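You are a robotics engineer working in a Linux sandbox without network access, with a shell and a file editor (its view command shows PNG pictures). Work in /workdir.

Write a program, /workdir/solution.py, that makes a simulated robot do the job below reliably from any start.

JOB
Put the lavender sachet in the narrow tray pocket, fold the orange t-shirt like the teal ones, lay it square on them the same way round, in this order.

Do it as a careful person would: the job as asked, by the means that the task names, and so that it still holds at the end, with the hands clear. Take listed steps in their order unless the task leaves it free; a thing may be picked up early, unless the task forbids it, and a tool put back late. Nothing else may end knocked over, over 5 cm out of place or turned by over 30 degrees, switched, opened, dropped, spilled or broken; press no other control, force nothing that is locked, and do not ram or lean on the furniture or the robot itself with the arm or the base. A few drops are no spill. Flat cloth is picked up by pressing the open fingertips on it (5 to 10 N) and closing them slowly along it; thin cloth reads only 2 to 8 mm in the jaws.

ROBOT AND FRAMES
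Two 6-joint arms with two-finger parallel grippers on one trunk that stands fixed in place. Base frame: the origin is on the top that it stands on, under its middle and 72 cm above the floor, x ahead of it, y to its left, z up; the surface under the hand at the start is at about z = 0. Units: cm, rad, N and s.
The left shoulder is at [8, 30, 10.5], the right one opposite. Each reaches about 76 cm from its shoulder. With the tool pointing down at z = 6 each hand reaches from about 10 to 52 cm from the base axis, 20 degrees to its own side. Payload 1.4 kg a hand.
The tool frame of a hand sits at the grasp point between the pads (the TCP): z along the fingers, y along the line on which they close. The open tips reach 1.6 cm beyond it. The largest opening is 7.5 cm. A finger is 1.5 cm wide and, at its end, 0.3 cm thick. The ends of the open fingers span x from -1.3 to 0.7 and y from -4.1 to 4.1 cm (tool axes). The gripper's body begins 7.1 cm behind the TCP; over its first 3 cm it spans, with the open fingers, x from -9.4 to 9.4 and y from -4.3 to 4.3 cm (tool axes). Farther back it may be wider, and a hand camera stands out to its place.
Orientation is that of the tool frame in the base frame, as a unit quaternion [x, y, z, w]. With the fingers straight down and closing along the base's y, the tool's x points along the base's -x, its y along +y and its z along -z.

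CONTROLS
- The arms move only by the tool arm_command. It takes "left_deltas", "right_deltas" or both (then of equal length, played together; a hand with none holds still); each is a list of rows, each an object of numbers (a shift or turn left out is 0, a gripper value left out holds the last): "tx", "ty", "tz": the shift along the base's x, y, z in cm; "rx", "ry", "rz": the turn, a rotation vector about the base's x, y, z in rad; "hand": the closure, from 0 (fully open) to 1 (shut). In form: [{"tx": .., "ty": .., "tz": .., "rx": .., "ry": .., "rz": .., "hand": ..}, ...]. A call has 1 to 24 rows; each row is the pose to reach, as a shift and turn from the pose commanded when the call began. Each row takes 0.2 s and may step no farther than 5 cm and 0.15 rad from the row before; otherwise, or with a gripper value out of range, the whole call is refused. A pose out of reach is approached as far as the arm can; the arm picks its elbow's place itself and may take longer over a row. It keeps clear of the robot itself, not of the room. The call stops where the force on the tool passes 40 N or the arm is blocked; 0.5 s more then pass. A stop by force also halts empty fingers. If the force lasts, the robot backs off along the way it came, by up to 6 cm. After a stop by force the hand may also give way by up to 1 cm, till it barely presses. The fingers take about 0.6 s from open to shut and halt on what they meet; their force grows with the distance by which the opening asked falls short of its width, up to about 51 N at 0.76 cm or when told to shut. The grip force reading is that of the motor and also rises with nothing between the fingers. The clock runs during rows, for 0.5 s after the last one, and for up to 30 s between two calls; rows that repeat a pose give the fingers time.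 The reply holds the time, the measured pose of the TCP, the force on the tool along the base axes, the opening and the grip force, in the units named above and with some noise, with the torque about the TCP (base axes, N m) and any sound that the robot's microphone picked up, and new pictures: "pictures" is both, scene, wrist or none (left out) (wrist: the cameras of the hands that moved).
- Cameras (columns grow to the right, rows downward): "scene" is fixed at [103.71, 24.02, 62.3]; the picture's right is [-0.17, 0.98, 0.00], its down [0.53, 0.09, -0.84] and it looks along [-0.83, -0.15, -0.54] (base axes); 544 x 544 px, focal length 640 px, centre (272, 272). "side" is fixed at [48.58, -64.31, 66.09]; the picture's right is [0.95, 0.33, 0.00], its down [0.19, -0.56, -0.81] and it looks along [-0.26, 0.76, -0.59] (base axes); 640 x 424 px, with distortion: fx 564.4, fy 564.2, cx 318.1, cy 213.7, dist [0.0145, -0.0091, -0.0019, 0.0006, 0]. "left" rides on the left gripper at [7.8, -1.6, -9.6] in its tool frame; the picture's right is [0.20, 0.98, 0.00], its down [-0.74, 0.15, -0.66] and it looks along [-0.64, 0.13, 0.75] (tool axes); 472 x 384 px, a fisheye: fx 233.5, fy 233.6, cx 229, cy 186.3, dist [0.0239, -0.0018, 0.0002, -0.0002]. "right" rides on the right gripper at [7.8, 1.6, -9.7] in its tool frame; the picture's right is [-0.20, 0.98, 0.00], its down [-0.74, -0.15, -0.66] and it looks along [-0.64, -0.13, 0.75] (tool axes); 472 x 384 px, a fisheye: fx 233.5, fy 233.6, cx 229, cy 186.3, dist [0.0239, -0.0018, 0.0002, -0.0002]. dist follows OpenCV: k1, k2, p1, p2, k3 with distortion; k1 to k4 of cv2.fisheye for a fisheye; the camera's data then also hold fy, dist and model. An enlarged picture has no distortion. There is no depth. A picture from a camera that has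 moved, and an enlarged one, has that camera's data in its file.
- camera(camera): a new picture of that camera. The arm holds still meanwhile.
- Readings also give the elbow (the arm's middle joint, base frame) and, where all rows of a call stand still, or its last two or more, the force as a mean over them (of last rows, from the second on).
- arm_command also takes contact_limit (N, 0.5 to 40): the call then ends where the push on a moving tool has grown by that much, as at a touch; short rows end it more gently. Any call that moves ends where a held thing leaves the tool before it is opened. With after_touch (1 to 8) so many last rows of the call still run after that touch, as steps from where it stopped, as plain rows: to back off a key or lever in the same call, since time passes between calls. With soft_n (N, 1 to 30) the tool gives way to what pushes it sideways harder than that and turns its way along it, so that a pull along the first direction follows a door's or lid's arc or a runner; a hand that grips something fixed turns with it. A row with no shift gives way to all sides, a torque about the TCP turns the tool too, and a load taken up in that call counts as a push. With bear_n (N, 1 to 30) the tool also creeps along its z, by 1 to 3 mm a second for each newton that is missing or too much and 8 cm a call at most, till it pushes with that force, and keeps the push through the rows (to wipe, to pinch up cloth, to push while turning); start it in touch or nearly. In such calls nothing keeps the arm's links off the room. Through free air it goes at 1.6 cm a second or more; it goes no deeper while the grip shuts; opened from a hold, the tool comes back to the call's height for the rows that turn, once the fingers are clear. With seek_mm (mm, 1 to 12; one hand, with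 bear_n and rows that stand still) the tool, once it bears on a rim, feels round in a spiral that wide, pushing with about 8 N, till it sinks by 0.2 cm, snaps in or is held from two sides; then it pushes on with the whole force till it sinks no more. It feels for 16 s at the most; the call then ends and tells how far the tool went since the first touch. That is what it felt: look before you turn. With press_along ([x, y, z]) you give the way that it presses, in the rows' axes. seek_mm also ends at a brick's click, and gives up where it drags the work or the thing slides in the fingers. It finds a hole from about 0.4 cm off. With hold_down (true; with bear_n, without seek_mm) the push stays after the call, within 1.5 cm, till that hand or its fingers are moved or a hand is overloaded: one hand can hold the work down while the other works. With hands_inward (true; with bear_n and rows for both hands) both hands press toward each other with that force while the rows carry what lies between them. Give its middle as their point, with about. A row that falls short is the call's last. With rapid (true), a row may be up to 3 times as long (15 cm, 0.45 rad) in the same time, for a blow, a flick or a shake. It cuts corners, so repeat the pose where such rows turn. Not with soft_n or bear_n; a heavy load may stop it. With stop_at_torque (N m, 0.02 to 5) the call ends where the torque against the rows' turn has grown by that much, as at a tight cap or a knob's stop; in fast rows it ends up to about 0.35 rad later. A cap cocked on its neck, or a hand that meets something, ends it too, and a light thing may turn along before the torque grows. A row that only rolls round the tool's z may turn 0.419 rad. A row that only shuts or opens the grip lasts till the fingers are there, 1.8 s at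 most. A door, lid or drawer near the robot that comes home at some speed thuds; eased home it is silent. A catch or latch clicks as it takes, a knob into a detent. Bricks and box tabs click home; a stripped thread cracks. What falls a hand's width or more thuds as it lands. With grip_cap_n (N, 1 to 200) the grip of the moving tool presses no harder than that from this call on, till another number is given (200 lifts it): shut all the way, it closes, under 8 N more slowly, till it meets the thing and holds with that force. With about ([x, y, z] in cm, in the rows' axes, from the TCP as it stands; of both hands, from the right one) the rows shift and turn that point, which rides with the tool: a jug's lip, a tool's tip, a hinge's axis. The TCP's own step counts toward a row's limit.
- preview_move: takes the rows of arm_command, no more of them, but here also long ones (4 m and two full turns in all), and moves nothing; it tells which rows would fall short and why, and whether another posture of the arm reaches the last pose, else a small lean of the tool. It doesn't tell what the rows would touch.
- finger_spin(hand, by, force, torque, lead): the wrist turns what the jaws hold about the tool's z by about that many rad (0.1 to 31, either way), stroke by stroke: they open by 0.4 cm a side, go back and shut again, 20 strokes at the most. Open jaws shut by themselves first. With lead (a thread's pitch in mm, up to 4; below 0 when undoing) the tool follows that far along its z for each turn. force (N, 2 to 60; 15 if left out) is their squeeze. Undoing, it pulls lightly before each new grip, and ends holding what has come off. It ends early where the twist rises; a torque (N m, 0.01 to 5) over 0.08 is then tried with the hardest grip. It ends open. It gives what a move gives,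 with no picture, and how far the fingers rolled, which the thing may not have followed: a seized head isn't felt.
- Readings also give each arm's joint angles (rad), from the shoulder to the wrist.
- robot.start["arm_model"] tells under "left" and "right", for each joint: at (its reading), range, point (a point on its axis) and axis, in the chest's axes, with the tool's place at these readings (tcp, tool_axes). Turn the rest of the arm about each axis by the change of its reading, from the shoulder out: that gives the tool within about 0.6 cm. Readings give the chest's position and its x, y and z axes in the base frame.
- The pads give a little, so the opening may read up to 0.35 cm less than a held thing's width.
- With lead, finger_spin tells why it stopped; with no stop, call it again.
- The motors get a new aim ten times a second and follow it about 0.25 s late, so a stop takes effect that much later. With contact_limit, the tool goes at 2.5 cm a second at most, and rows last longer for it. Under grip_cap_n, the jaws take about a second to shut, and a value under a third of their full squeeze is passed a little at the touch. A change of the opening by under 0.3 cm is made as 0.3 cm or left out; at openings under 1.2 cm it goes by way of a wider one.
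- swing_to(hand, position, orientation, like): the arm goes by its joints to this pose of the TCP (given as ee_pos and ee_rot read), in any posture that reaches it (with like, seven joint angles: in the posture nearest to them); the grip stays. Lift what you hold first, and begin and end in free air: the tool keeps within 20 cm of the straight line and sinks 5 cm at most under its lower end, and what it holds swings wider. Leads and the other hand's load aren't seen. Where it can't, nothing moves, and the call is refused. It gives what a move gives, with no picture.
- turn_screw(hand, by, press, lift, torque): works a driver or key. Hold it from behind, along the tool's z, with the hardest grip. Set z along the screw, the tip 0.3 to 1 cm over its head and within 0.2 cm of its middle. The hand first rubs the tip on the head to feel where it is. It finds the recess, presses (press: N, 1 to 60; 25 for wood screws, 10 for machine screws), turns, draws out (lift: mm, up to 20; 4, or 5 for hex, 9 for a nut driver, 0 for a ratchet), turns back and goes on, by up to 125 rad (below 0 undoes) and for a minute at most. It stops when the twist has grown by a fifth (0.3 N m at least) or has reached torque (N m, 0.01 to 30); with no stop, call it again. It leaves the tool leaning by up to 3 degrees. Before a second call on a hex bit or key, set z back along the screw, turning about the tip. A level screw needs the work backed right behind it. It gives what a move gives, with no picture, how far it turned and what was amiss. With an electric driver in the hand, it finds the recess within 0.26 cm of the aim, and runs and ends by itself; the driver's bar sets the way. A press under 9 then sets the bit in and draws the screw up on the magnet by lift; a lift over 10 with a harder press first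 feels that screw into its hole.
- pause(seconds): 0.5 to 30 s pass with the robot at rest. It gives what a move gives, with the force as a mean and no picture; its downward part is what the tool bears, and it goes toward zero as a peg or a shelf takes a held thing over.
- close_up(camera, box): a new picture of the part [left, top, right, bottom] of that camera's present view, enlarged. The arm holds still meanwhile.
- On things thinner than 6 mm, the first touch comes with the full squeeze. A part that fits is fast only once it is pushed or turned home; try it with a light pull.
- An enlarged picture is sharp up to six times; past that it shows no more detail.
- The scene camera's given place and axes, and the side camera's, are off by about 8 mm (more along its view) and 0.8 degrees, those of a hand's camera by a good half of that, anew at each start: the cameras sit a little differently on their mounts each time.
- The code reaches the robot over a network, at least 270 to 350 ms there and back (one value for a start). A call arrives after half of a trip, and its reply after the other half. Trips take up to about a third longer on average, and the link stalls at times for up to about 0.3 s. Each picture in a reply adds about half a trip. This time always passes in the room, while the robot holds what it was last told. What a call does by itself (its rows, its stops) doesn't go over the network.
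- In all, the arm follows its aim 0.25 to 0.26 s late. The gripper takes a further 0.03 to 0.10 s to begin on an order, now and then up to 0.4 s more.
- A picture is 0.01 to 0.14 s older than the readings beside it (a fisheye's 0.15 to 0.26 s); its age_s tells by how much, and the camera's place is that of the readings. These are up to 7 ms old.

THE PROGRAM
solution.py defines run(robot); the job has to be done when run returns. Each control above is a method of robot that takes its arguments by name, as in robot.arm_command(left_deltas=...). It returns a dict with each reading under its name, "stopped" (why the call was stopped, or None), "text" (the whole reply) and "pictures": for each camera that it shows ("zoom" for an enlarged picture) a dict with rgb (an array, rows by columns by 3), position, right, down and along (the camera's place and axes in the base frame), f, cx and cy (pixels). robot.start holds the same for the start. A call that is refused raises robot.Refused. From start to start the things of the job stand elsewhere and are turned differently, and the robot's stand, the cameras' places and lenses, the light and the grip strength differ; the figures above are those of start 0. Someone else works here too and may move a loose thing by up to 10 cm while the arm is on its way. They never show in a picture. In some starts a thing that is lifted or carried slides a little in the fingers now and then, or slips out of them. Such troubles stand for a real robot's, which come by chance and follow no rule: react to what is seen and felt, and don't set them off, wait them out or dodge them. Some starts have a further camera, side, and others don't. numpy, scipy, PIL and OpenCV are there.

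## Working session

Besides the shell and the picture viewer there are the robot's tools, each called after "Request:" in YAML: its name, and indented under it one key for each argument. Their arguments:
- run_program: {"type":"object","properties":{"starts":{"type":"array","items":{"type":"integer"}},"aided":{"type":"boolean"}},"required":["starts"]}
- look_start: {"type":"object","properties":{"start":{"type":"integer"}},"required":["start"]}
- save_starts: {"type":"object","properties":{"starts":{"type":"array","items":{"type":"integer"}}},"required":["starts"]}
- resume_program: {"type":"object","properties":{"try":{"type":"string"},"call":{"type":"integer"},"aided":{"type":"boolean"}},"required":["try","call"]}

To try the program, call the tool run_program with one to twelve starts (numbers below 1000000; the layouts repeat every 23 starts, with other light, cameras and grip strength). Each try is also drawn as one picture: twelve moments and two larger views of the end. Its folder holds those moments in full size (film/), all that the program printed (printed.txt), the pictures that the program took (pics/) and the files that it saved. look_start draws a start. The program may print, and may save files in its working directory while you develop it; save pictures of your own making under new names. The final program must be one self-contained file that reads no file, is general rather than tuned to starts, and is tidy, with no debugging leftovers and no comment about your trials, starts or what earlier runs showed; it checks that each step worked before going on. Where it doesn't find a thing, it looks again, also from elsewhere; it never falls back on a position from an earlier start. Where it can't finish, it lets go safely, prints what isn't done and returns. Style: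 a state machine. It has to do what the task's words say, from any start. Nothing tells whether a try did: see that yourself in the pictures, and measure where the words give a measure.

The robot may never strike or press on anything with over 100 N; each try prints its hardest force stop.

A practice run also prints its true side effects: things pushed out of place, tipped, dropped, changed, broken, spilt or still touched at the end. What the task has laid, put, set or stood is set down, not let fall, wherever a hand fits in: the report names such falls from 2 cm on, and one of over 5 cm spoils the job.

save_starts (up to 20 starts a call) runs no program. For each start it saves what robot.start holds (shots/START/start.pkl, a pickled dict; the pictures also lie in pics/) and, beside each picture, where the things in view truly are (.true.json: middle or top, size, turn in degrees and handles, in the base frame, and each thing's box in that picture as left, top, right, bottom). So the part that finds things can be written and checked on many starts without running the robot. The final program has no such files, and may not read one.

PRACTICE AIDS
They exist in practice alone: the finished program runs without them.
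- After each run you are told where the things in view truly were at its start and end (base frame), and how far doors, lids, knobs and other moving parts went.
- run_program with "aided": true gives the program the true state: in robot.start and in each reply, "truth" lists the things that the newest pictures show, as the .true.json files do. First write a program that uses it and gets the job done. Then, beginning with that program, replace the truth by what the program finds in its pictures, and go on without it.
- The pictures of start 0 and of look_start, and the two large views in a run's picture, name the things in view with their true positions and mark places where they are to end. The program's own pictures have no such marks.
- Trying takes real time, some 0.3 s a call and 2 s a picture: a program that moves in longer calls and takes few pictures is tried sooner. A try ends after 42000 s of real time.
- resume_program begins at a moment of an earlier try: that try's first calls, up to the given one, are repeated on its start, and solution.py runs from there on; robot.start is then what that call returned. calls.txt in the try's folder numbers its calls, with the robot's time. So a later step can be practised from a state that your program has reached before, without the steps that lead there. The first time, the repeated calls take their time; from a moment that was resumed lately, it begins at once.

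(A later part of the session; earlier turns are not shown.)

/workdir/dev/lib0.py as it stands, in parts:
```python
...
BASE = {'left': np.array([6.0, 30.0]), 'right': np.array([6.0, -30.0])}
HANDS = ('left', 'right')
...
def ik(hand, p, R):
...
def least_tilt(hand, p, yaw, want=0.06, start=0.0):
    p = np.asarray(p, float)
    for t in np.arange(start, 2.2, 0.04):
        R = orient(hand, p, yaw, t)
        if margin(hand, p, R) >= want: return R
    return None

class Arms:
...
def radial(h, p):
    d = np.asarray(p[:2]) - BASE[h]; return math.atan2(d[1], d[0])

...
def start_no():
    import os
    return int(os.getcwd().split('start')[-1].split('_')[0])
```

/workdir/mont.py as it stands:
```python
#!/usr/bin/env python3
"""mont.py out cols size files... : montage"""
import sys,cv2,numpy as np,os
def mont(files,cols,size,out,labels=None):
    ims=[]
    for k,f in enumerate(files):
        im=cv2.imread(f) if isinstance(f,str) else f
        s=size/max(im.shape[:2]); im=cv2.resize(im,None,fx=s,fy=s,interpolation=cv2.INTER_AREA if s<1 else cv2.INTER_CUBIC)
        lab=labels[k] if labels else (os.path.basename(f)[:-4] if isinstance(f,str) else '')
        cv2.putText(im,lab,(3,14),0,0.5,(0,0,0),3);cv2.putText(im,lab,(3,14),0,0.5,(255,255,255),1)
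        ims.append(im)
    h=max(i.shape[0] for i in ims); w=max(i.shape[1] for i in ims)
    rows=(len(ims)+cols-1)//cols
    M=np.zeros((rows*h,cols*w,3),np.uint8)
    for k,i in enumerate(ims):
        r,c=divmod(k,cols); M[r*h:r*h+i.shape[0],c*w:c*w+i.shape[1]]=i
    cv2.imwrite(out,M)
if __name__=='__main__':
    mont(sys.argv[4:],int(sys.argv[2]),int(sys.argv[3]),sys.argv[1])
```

View /tmp/m.png

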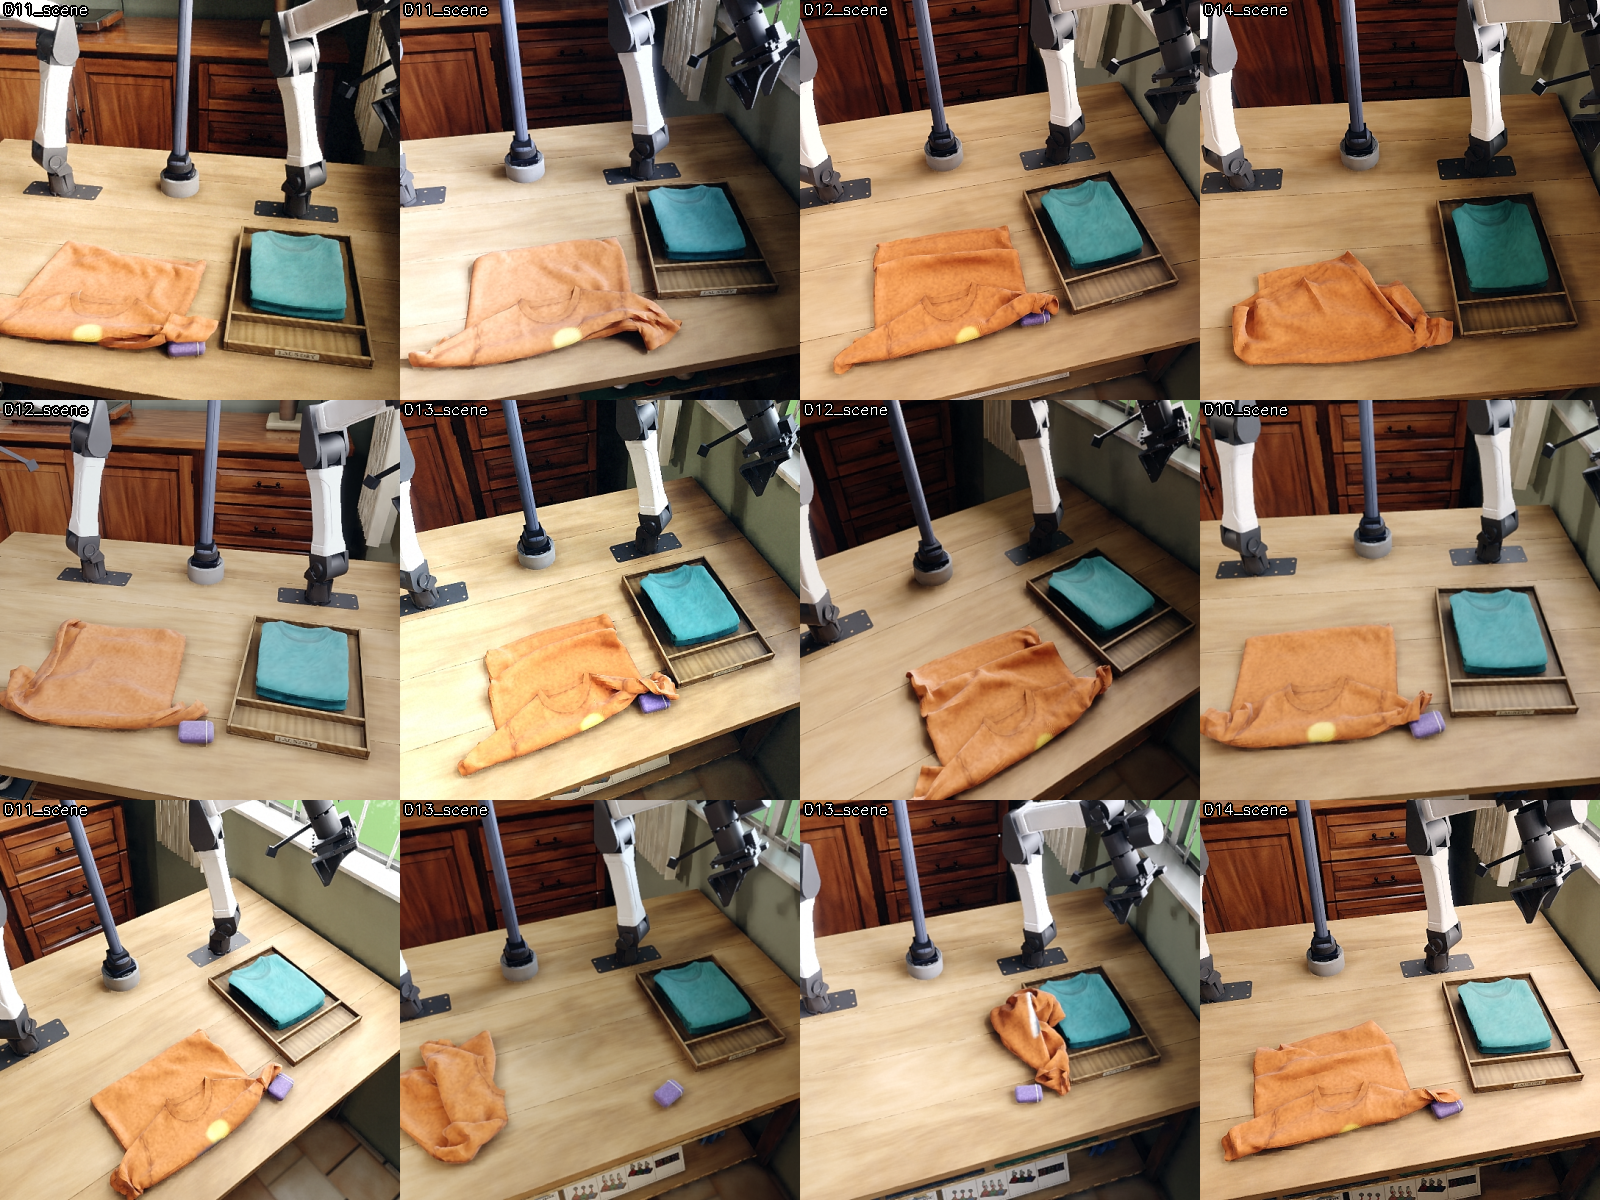

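```bash
cd /workdir
python3 mont.py /tmp/m.png 5 380 $(for s in 1 3 6 10; do ls runs/006_start$s/pics/*.png | grep -v 000_ | head -5; done)
```

```text
(no output)
```

View /tmp/m.png

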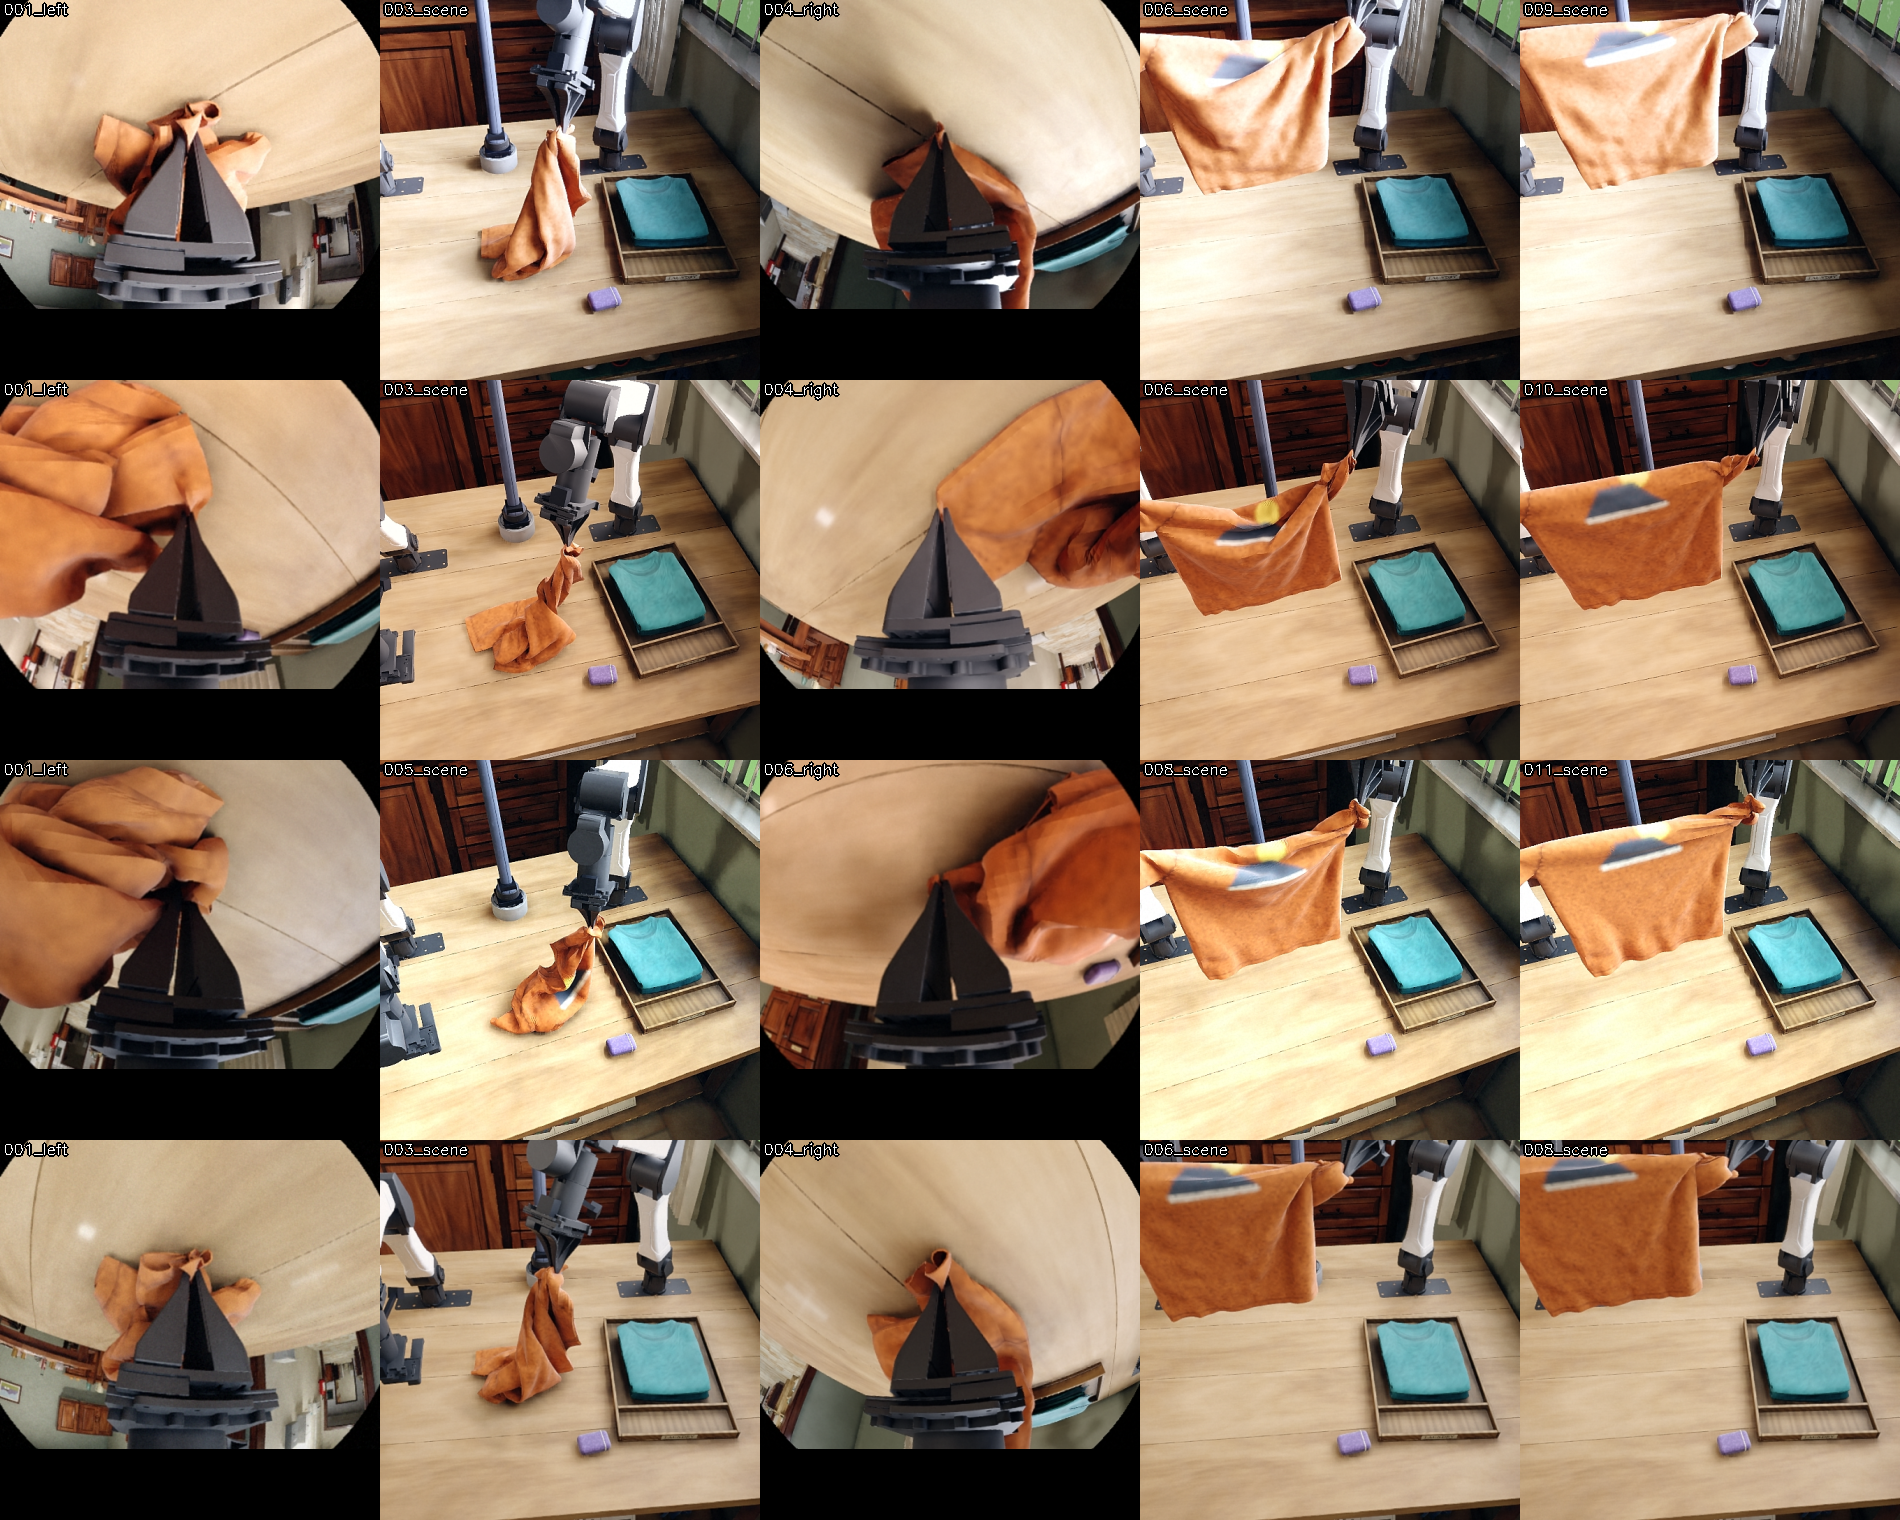

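```bash
cd /workdir
for s in 12 14 4; do grep -v "^{\|^span" runs/006_start$s/printed.txt | head -7 | cut -c1-260; done;  python3 mont.py /tmp/m.png 5 380 $(for s in 12 14 4; do ls runs/006_start$s/pics/*.png | grep -v 000_ | head -5; done)
```

```text
variant 3.0 False 1
[6.5 real 210.3] l cmd[37.4 -0.9  0.7] at[37.84, -1.3, 2.41] F[-0.6, 0.2, 5.9] w0.16  
[9.2 real 204.8] l cmd[35.  12.2 29.6] at[33.3, 1.14, 19.38] F[-0.7, -0.6, -0.6] w0.0 stopped in row 6 (left hand): the held thing left the tool; the commanded pose is now the measured one ['stopped in row 6 (left hand): the held thing left the tool; the comma
[15.8 real 289.1] r cmd[ 40.6 -18.4   0.5] at[41.22, -18.33, 2.08] F[1.7, 1.0, 7.2] w0.31  
[17.0 real 76.3] r cmd[ 40.6 -18.4   0.7] at[41.23, -18.38, 2.09] F[-1.5, 0.0, 6.8] w0.31  
[21.7 real 202.0] l cmd[30. 19. 46.] at[29.99, 18.85, 46.05] F[0.3, -2.7, 7.4] w0.0 r cmd[ 30. -19.  46.] at[30.1, -18.85, 45.46] F[-1.0, -0.1, -8.6] w0.29  
[23.1 real 39.3] l cmd[30.  20.5 46. ] at[30.31, 20.3, 45.94] F[-2.3, -1.7, -6.2] w0.0 r cmd[ 30.  -20.5  46. ] at[30.12, -20.21, 45.64] F[2.1, 0.7, 8.2] w0.29  
variant 4.5 False 1
[6.4 real 139.6] l cmd[32.9 -6.8  0.7] at[33.3, -7.3, 2.12] F[0.3, -0.6, 5.2] w0.3  
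[12.4 real 204.8] l cmd[35.  11.9 29.6] at[35.3, 11.81, 29.59] F[-0.2, -0.7, -1.5] w0.3  
[13.7 real 54.4] l cmd[35.  16.7 24. ] at[35.3, 16.49, 24.05] F[6.1, -3.5, 5.5] w0.3  
[16.8 real 150.1] r cmd[34.4  0.9  0.7] at[34.78, -0.56, 12.11] F[-5.4, -6.5, -4.0] w4.5  ['right hand out of reach, approached as far as the arm can: row 10 (row 10: the arm would meet the other arm; short by 1.3 cm and 0.052 rad)']
[20.7 real 159.0] l cmd[30.  18.7 46. ] at[30.07, 18.61, 45.34] F[-0.8, 2.2, -8.2] w0.3 r cmd[ 30.  -19.3  46. ] at[30.16, -19.07, 45.58] F[0.2, -0.8, -5.3] w0.0  
[22.2 real 44.6] l cmd[30.  20.2 46. ] at[30.14, 19.89, 45.65] F[0.3, -1.2, 2.6] w0.3 r cmd[ 30.  -20.8  46. ] at[30.02, -20.42, 45.88] F[-1.3, -1.5, -8.8] w0.0  
variant 3.0 False 1
[6.9 real 156.4] l cmd[31.2 -9.1  0.7] at[31.67, -9.55, 2.09] F[-1.7, 5.3, 2.9] w0.29  
[12.8 real 218.9] l cmd[35.   6.6 29.6] at[35.15, 6.23, 29.29] F[5.8, -4.4, 6.9] w0.26  
[14.0 real 47.1] l cmd[35.  11.4 24. ] at[34.91, 11.04, 24.59] F[-1.4, -1.2, 3.0] w0.26  
[20.7 real 310.7] r cmd[38.  -5.4  0.5] at[38.32, -5.4, 2.15] F[1.0, 1.4, 7.6] w0.19  
[21.9 real 66.6] r cmd[38.  -5.4  0.7] at[38.33, -5.42, 2.16] F[1.4, 1.2, 6.9] w0.19  
[26.2 real 164.5] l cmd[30.  13.4 46. ] at[30.09, 13.15, 45.17] F[-0.3, 1.2, -7.4] w0.26 r cmd[ 30.  -24.6  46. ] at[30.44, -24.37, 45.36] F[-0.3, 2.8, -4.5] w0.19  
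```

View /tmp/m.png

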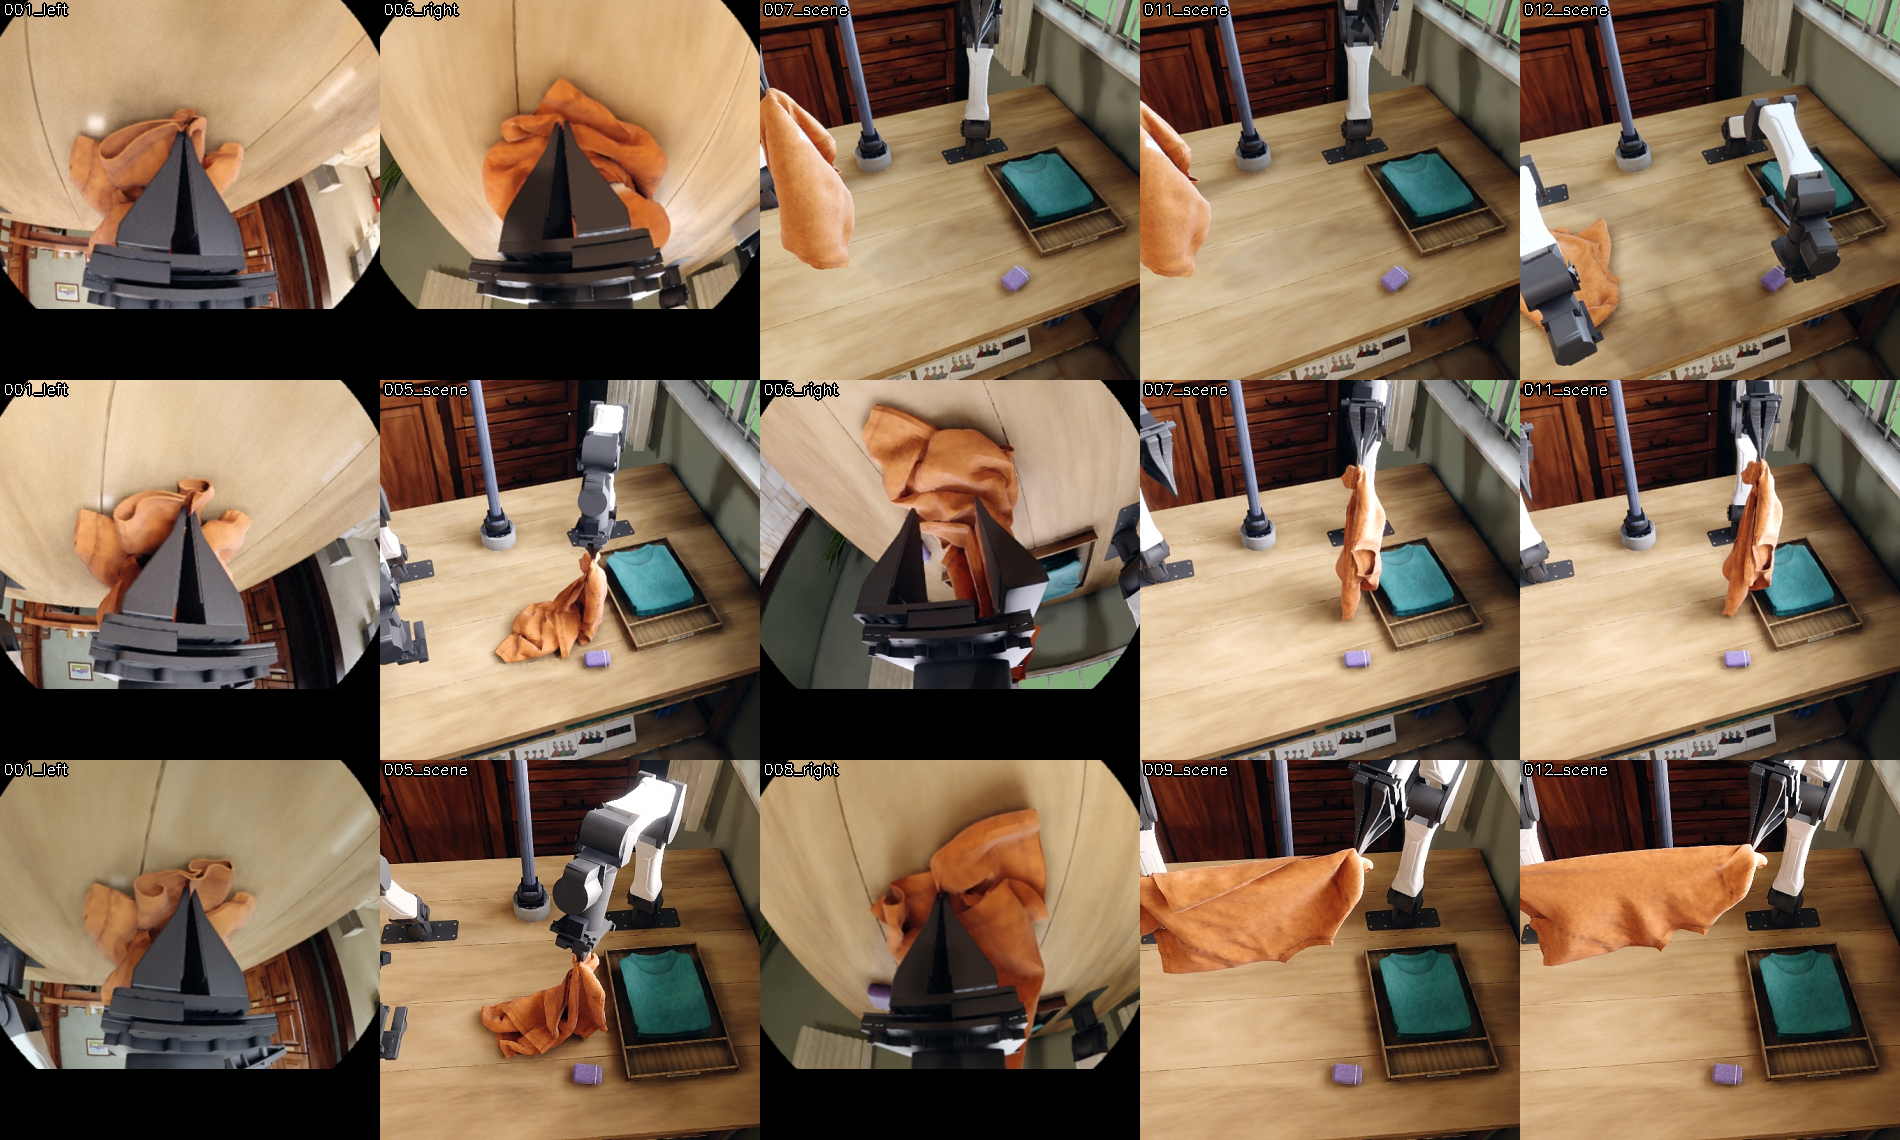

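```bash
cd /workdir
cat > /tmp/t.py <<'EOF'
import pickle,json,numpy as np
for s in list(range(25))+[46]:
    d=pickle.load(open(f'shots/{s}/start.pkl','rb')); t=json.load(open(f'shots/{s}/pics/000_scene.true.json'))['things']
    tr=[x for x in t if x['name']=='laundry tray'][0]['centre']
    out=[]
    for cam in ('scene','side'):
        p=d['pictures'][cam]; H,W=p['rgb'].shape[:2]
        o=[]
        for x in (20,35,48,58):
            ys=np.arange(-80,60,1.0); P=np.stack([np.full_like(ys,x),ys,0*ys],1)-p['position']; z=P@p['along']
            u=p['cx']+p['f']*(P@p['right'])/z; v=p['cy']+p['f']*(P@p['down'])/z
            ok=(u>0)&(u<W)&(v>0)&(v<H)
            o.append(int(ys[ok].min()-(tr[1]-12)) if ok.any() else None)
        out.append(o)
    print(s,tr[:2],out)
EOF
python3 /tmp/t.py
```

```text
0 [34.1, 30.0] [[-57, -48, -41, -35], [-45, -40, -36, -32]]
1 [31.4, 35.8] [[-53, -51, -49, -48], [-103, -99, -95, -92]]
2 [34.3, 20.9] [[-71, -60, -50, -43], [-59, -54, -51, -48]]
3 [33.5, 30.3] [[-53, -52, -51, -42], [-98, -98, -98, -98]]
4 [33.6, 30.4] [[-54, -51, -49, -48], [-98, -98, -98, -98]]
5 [36.5, 26.2] [[-62, -53, -45, -39], [-63, -66, -68, -70]]
6 [33.1, 30.2] [[-55, -56, -56, -41], [-98, -98, -98, -95]]
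7 [34.3, 20.9] [[-70, -59, -50, -43], [-56, -75, -74, -72]]
8 [33.4, 30.1] [[-56, -60, -48, -33], [-93, -84, -77, -72]]
9 [34.0, 19.0] [[-58, -52, -46, -41], [-35, -38, -42, -44]]
10 [36.6, 25.2] [[-54, -51, -48, -46], [-93, -93, -93, -93]]
11 [32.7, 29.7] [[-58, -63, -48, -35], [-89, -83, -78, -74]]
12 [31.9, 40.8] [[-59, -60, -60, -51], [-108, -103, -90, -81]]
13 [29.0, 39.0] [[-54, -47, -41, -37], [-107, -107, -104, -101]]
14 [31.9, 35.7] [[-59, -60, -60, -61], [-103, -100, -84, -72]]
15 [28.8, 45.1] [[-87, -80, -74, -69], [-45, -49, -53, -56]]
16 [39.0, 24.0] [[-53, -53, -54, -54], [-47, -51, -54, -57]]
17 [31.9, 39.8] [[-63, -65, -51, -40], [-107, -96, -85, -77]]
18 [29.5, 25.4] [[-56, -47, -39, -33], [-93, -93, -90, -87]]
19 [33.8, 41.1] [[-61, -62, -63, -54], [-109, -109, -109, -109]]
20 [32.1, 40.2] [[-57, -55, -54, -53], [-108, -108, -107, -101]]
21 [34.0, 19.0] [[-53, -51, -49, -48], [-61, -63, -65, -66]]
22 [32.0, 20.7] [[-56, -49, -44, -39], [-37, -42, -47, -50]]
23 [34.1, 30.0] [[-69, -62, -57, -53], [-98, -98, -98, -98]]
24 [31.4, 35.8] [[-59, -63, -48, -37], [-85, -79, -74, -70]]
46 [34.1, 30.0] [[-64, -60, -46, -35], [-98, -98, -98, -98]]
```

```bash
cd /workdir; cat > /tmp/e.py <<'EOF'
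def run(robot):
    import pickle
    A=Arms(robot); rec=[]; rng=np.random.default_rng(start_no())
    def rows(h,poses):
        p0,R0=A.cmd[h]; out=[]
        for p,R in poses:
            v=Rot.from_matrix(R@R0.T).as_rotvec(); d=p-p0
            out.append({k:float(x) for k,x in zip(('tx','ty','tz','rx','ry','rz'),(*d,*v))})
        return out
    def ask(poses):
        try: t=robot.preview_move(**{h+'_deltas':rows(h,ps) for h,ps in poses.items()})['text']
        except robot.Refused as e: t='refused '+str(e)
        rec.append((poses,t))
    if start_no()==0:
      for z in (2,8,20,35,45):
        for az in (0.0,0.9):
          for rel in (-1.8,-1.2,-0.6,0,0.6,1.2,1.8):
            if z>10 and abs(rel)>0.7 and az: continue
            ps=[]
            for r in np.linspace(28,5,24):
                p=np.array([6+r*math.cos(az),-30+r*math.sin(az),z]); R=least_tilt('right',p,az+rel)
                if R is None: break
                ps.append((p,R))
            if ps: ask({'right':ps})
    else:
      for k in range(90):
        x=rng.uniform(15,55); yc=rng.uniform(-15,5); z=rng.choice([2,2,10,20,45]); 
        if z==45: x=max(x,25)
        yl=rng.choice([0,0,-0.7,0.7,-1.57]); yr=-rng.choice([0,0,-0.7,0.7,-1.57])
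        P={h:[] for h in HANDS}
        for w in np.linspace(29,6,24):
            for h,sg,yw in (('left',1,yl),('right',-1,yr)):
                p=np.array([x,yc+sg*w/2,z]); P[h].append((p,least_tilt(h,p,yw)))
        if all(R is not None for h in HANDS for p,R in P[h]): ask(P)
    pickle.dump(rec,open('probe.pkl','wb'))
EOF
cat dev/lib0.py /tmp/e.py > solution.py
```

```text
(no output)
```

Request:
run_program:
  starts: [0,23]

```text
start 0: the program ran to its end; ended at 24 s after 58 calls; force stops 0; side effects: none; picture: runs/007_start0/film.png
truly, at the start (base frame, cm): lavender sachet middle [51.0, 12.0, 1.1], turned 100.0 degrees; narrow tray pocket top [47.3, 30.2, 0.6], turned 91.0 degrees; orange t-shirt middle [28.8, -18.3, 3.2], its own corners (two of the hem, then the upper outer ends) [[36.7, -18.8, 0.1], [29.4, -18.7, 0.1], [25.1, -7.9, 0.1], [33.3, -26.6, 0.1]], the middle of its top edge [20.7, -15.1, 0.5], 21% lying open; folded teal t-shirt middle [30.9, 29.8, 3.7], turned 91.0 degrees; laundry tray middle [34.1, 30.0, 1.2], turned 91.0 degrees; folded teal t-shirt middle [30.6, 30.1, 1.6], turned 90.0 degrees
truly, at the end (base frame, cm): lavender sachet middle [51.0, 12.0, 1.1], turned 100.0 degrees; narrow tray pocket top [47.3, 30.2, 0.6], turned 91.0 degrees; orange t-shirt middle [28.8, -18.3, 3.2], its own corners (two of the hem, then the upper outer ends) [[36.7, -18.8, 0.1], [29.4, -18.7, 0.1], [25.1, -7.9, 0.1], [33.3, -26.6, 0.1]], the middle of its top edge [20.7, -15.1, 0.5], 21% lying open; folded teal t-shirt middle [30.9, 29.8, 3.7], turned 91.0 degrees; laundry tray middle [34.1, 30.0, 1.2], turned 91.0 degrees; folded teal t-shirt middle [30.6, 30.1, 1.6], turned 90.0 degrees

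start 23: the program ran to its end; ended at 32 s after 90 calls; force stops 0; side effects: none; picture: runs/007_start23/film.png
truly, at the start (base frame, cm): lavender sachet middle [51.0, 12.0, 1.1], turned 100.0 degrees; narrow tray pocket top [47.3, 30.2, 0.6], turned 91.0 degrees; orange t-shirt middle [28.8, -18.3, 3.2], its own corners (two of the hem, then the upper outer ends) [[36.7, -18.8, 0.1], [29.4, -18.7, 0.1], [25.1, -7.9, 0.1], [33.3, -26.6, 0.1]], the middle of its top edge [20.7, -15.1, 0.5], 21% lying open; folded teal t-shirt middle [30.9, 29.8, 3.7], turned 91.0 degrees; laundry tray middle [34.1, 30.0, 1.2], turned 91.0 degrees; folded teal t-shirt middle [30.6, 30.1, 1.6], turned 90.0 degrees
truly, at the end (base frame, cm): lavender sachet middle [51.0, 12.0, 1.1], turned 100.0 degrees; narrow tray pocket top [47.3, 30.2, 0.6], turned 91.0 degrees; orange t-shirt middle [28.8, -18.3, 3.2], its own corners (two of the hem, then the upper outer ends) [[36.7, -18.8, 0.1], [29.4, -18.7, 0.1], [25.1, -7.9, 0.1], [33.3, -26.6, 0.1]], the middle of its top edge [20.7, -15.1, 0.5], 21% lying open; folded teal t-shirt middle [30.9, 29.8, 3.7], turned 91.0 degrees; laundry tray middle [34.1, 30.0, 1.2], turned 91.0 degrees; folded teal t-shirt middle [30.6, 30.1, 1.6], turned 90.0 degrees
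```

```bash
cd /workdir; python3 -c "
import pickle
for s in (0,23):
    r=pickle.load(open(f'runs/007_start{s}/probe.pkl','rb')); print(len(r))
    for p,t in r[:4]: print(t[:330])
"
```

```text
58
right hand would fall short: row 16, 17, 18, 19, 20, 21, 22, 23, 24 (row 16: the arm would meet the robot's body; short by 0.7 cm and 0.0 rad; no clear posture reaches the last pose from here)
right hand would fall short: row 17, 18, 19, 20, 21, 22, 23, 24 (row 17: the arm would meet the robot's body; short by 0.6 cm and 0.0 rad; no clear posture reaches the last pose from here)
right hand would fall short: row 21, 22, 23, 24 (row 21: the arm would meet the robot's body; short by 0.9 cm and 0.0 rad; no clear posture reaches the last pose from here)
right hand would fall short: row 13, 14, 15, 16, 17, 18, 19, 20, 21, 22, 23, 24 (row 13: the arm would meet the robot's body; short by 0.4 cm and 0.0 rad; no clear posture reaches the last pose from here)
90
left hand would fall short: row 19 (row 19: the arm would meet the other arm; short by 0.3 cm and 0.0 rad; another posture of the arm reaches the last pose)
every row is in reach
every row is in reach
left hand would fall short: row 14 (row 14: the arm would meet the other arm; short by 0.4 cm and 0.0 rad; another posture of the arm reaches the last pose)
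```

```bash
cd /workdir; cat > /tmp/t.py <<'EOF'
import sys,re,pickle; sys.path.insert(0,'dev')
from lib0 import *
print('own base: z az rel -> first bad r, camera r/z, why')
for P,t in pickle.load(open('runs/007_start0/probe.pkl','rb')):
    m=re.search(r'\(row (\d+): ([^;]*)',t); ps=P['right']
    i=int(m.group(1))-1 if m else len(ps)-1
    p,R=ps[i]; q=ik('right',p,R); cam=p+R@[7.8,1.6,-9.7]
    if p[2]<10 or m: print('z%d az%.1f roll%.1f r%.1f camr%.1f %s'%(p[2],radial('right',p),q[5],np.hypot(*(p[:2]-BASE['right'])),np.hypot(*(cam[:2]-BASE['right'])),m.group(2)[-6:] if m else 'ok'),end=' | ')
print()
out=[]
for P,t in pickle.load(open('runs/007_start23/probe.pkl','rb')):
    m=[int(a) for a in re.findall(r'\(row (\d+): the arm would meet the other',t)]
    i=min(m)-1 if m else 23
    (p,R),(p2,R2)=P['left'][i],P['right'][i]
    if p[2]<3: out.append((round(math.atan2(-R[1,0],-R[0,0]),1),round(math.atan2(-R2[1,0],-R2[0,0]),1),round(p[0]),round(p[1]-p2[1],1) if m else 0))
print(sorted(out))
EOF
python3 /tmp/t.py | sed 's/np.float64//g'
```

```text
own base: z az rel -> first bad r, camera r/z, why
z2 az0.0 roll1.5 r13.0 camr17.9 s body | z2 az0.0 roll0.9 r12.0 camr13.2 s body | z2 az0.0 roll0.4 r8.0 camr6.2 s body | z2 az0.0 roll0.0 r16.0 camr8.4 s body | z2 az0.0 roll-0.5 r14.0 camr7.3 s body | z2 az0.0 roll-0.9 r12.0 camr10.2 s body | z2 az0.0 roll-1.5 r13.0 camr15.4 s body | z2 az0.9 roll1.5 r14.0 camr18.8 s body | z2 az0.9 roll0.9 r12.0 camr13.2 s body | z2 az0.9 roll0.4 r8.0 camr6.2 s body | z2 az0.9 roll0.0 r16.0 camr8.4 s body | z2 az0.9 roll-0.5 r14.0 camr7.3 s body | z2 az0.9 roll-0.9 r14.0 camr11.8 s body | z2 az0.9 roll-1.5 r16.0 camr18.1 s body | z8 az0.0 roll1.4 r12.0 camr17.0 s body | z8 az0.0 roll0.9 r11.0 camr12.5 s body | z8 az0.0 roll0.4 r8.0 camr6.2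 s body | z8 az0.0 roll0.0 r12.0 camr4.5 s body | z8 az0.0 roll-0.4 r10.0 camr4.1 s body | z8 az0.0 roll-0.9 r11.0 camr9.5 s body | z8 az0.0 roll-1.4 r12.0 camr14.6 s body | z8 az0.9 roll1.4 r12.0 camr17.0 s body | z8 az0.9 roll0.9 r11.0 camr12.5 s body | z8 az0.9 roll0.4 r8.0 camr6.2 s body | z8 az0.9 roll0.0 r12.0 camr4.5 s body | z8 az0.9 roll-0.4 r11.0 camr4.8 s body | z8 az0.9 roll-0.9 r11.0 camr9.5 s body | z8 az0.9 roll-1.4 r12.0 camr14.6 s body | 
[(-1.6, -0.7, 29, (15.0)), (-1.6, -0.7, 43, 0), (-1.6, -0.7, 46, 0), (-1.6, -0.0, 38, 0), (-1.6, -0.0, 38, (16.0)), (-1.6, -0.0, 44, 0), (-1.6, -0.0, 45, (15.0)), (-1.6, 0.7, 38, 0), (-1.6, 0.7, 40, 0), (-1.6, 0.7, 43, 0), (-1.6, 1.6, 35, 0), (-1.6, 1.6, 45, 0), (-0.7, -0.7, 43, (11.0)), (-0.7, -0.0, 27, 0), (-0.7, -0.0, 35, (17.0)), (-0.7, -0.0, 41, 0), (-0.7, -0.0, 54, 0), (-0.7, 0.7, 36, 0), (-0.0, -0.7, 37, 0), (-0.0, -0.7, 38, (11.0)), (-0.0, -0.7, 39, 0), (-0.0, -0.7, 43, (11.0)), (-0.0, -0.0, 25, 0), (-0.0, -0.0, 28, 0), (-0.0, -0.0, 33, 0), (-0.0, -0.0, 39, (13.0)), (0.0, -0.0, 47, 0), (0.0, 0.7, 51, 0), (-0.0, 1.6, 18, 0), (-0.0, 1.6, 21, (19.0)), (-0.0, 1.6, 26, 0), (-0.0, 1.6, 39, (17.0)), (-0.0, 1.6, 40, (16.0)), (0.1, -0.0, 50, 0), (0.7, -0.7, 42, 0), (0.7, -0.7, 47, (7.0)), (0.7, -0.0, 21, 0), (0.7, -0.0, 21, 0), (0.7, -0.0, 27, 0), (0.7, -0.0, 32, (12.0)), (0.7, -0.0, 34, 0), (0.7, -0.0, 34, 0), (0.7, -0.0, 54, 0), (0.7, 0.7, 40, 0), (0.7, 0.7, 52, (9.0))]
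```

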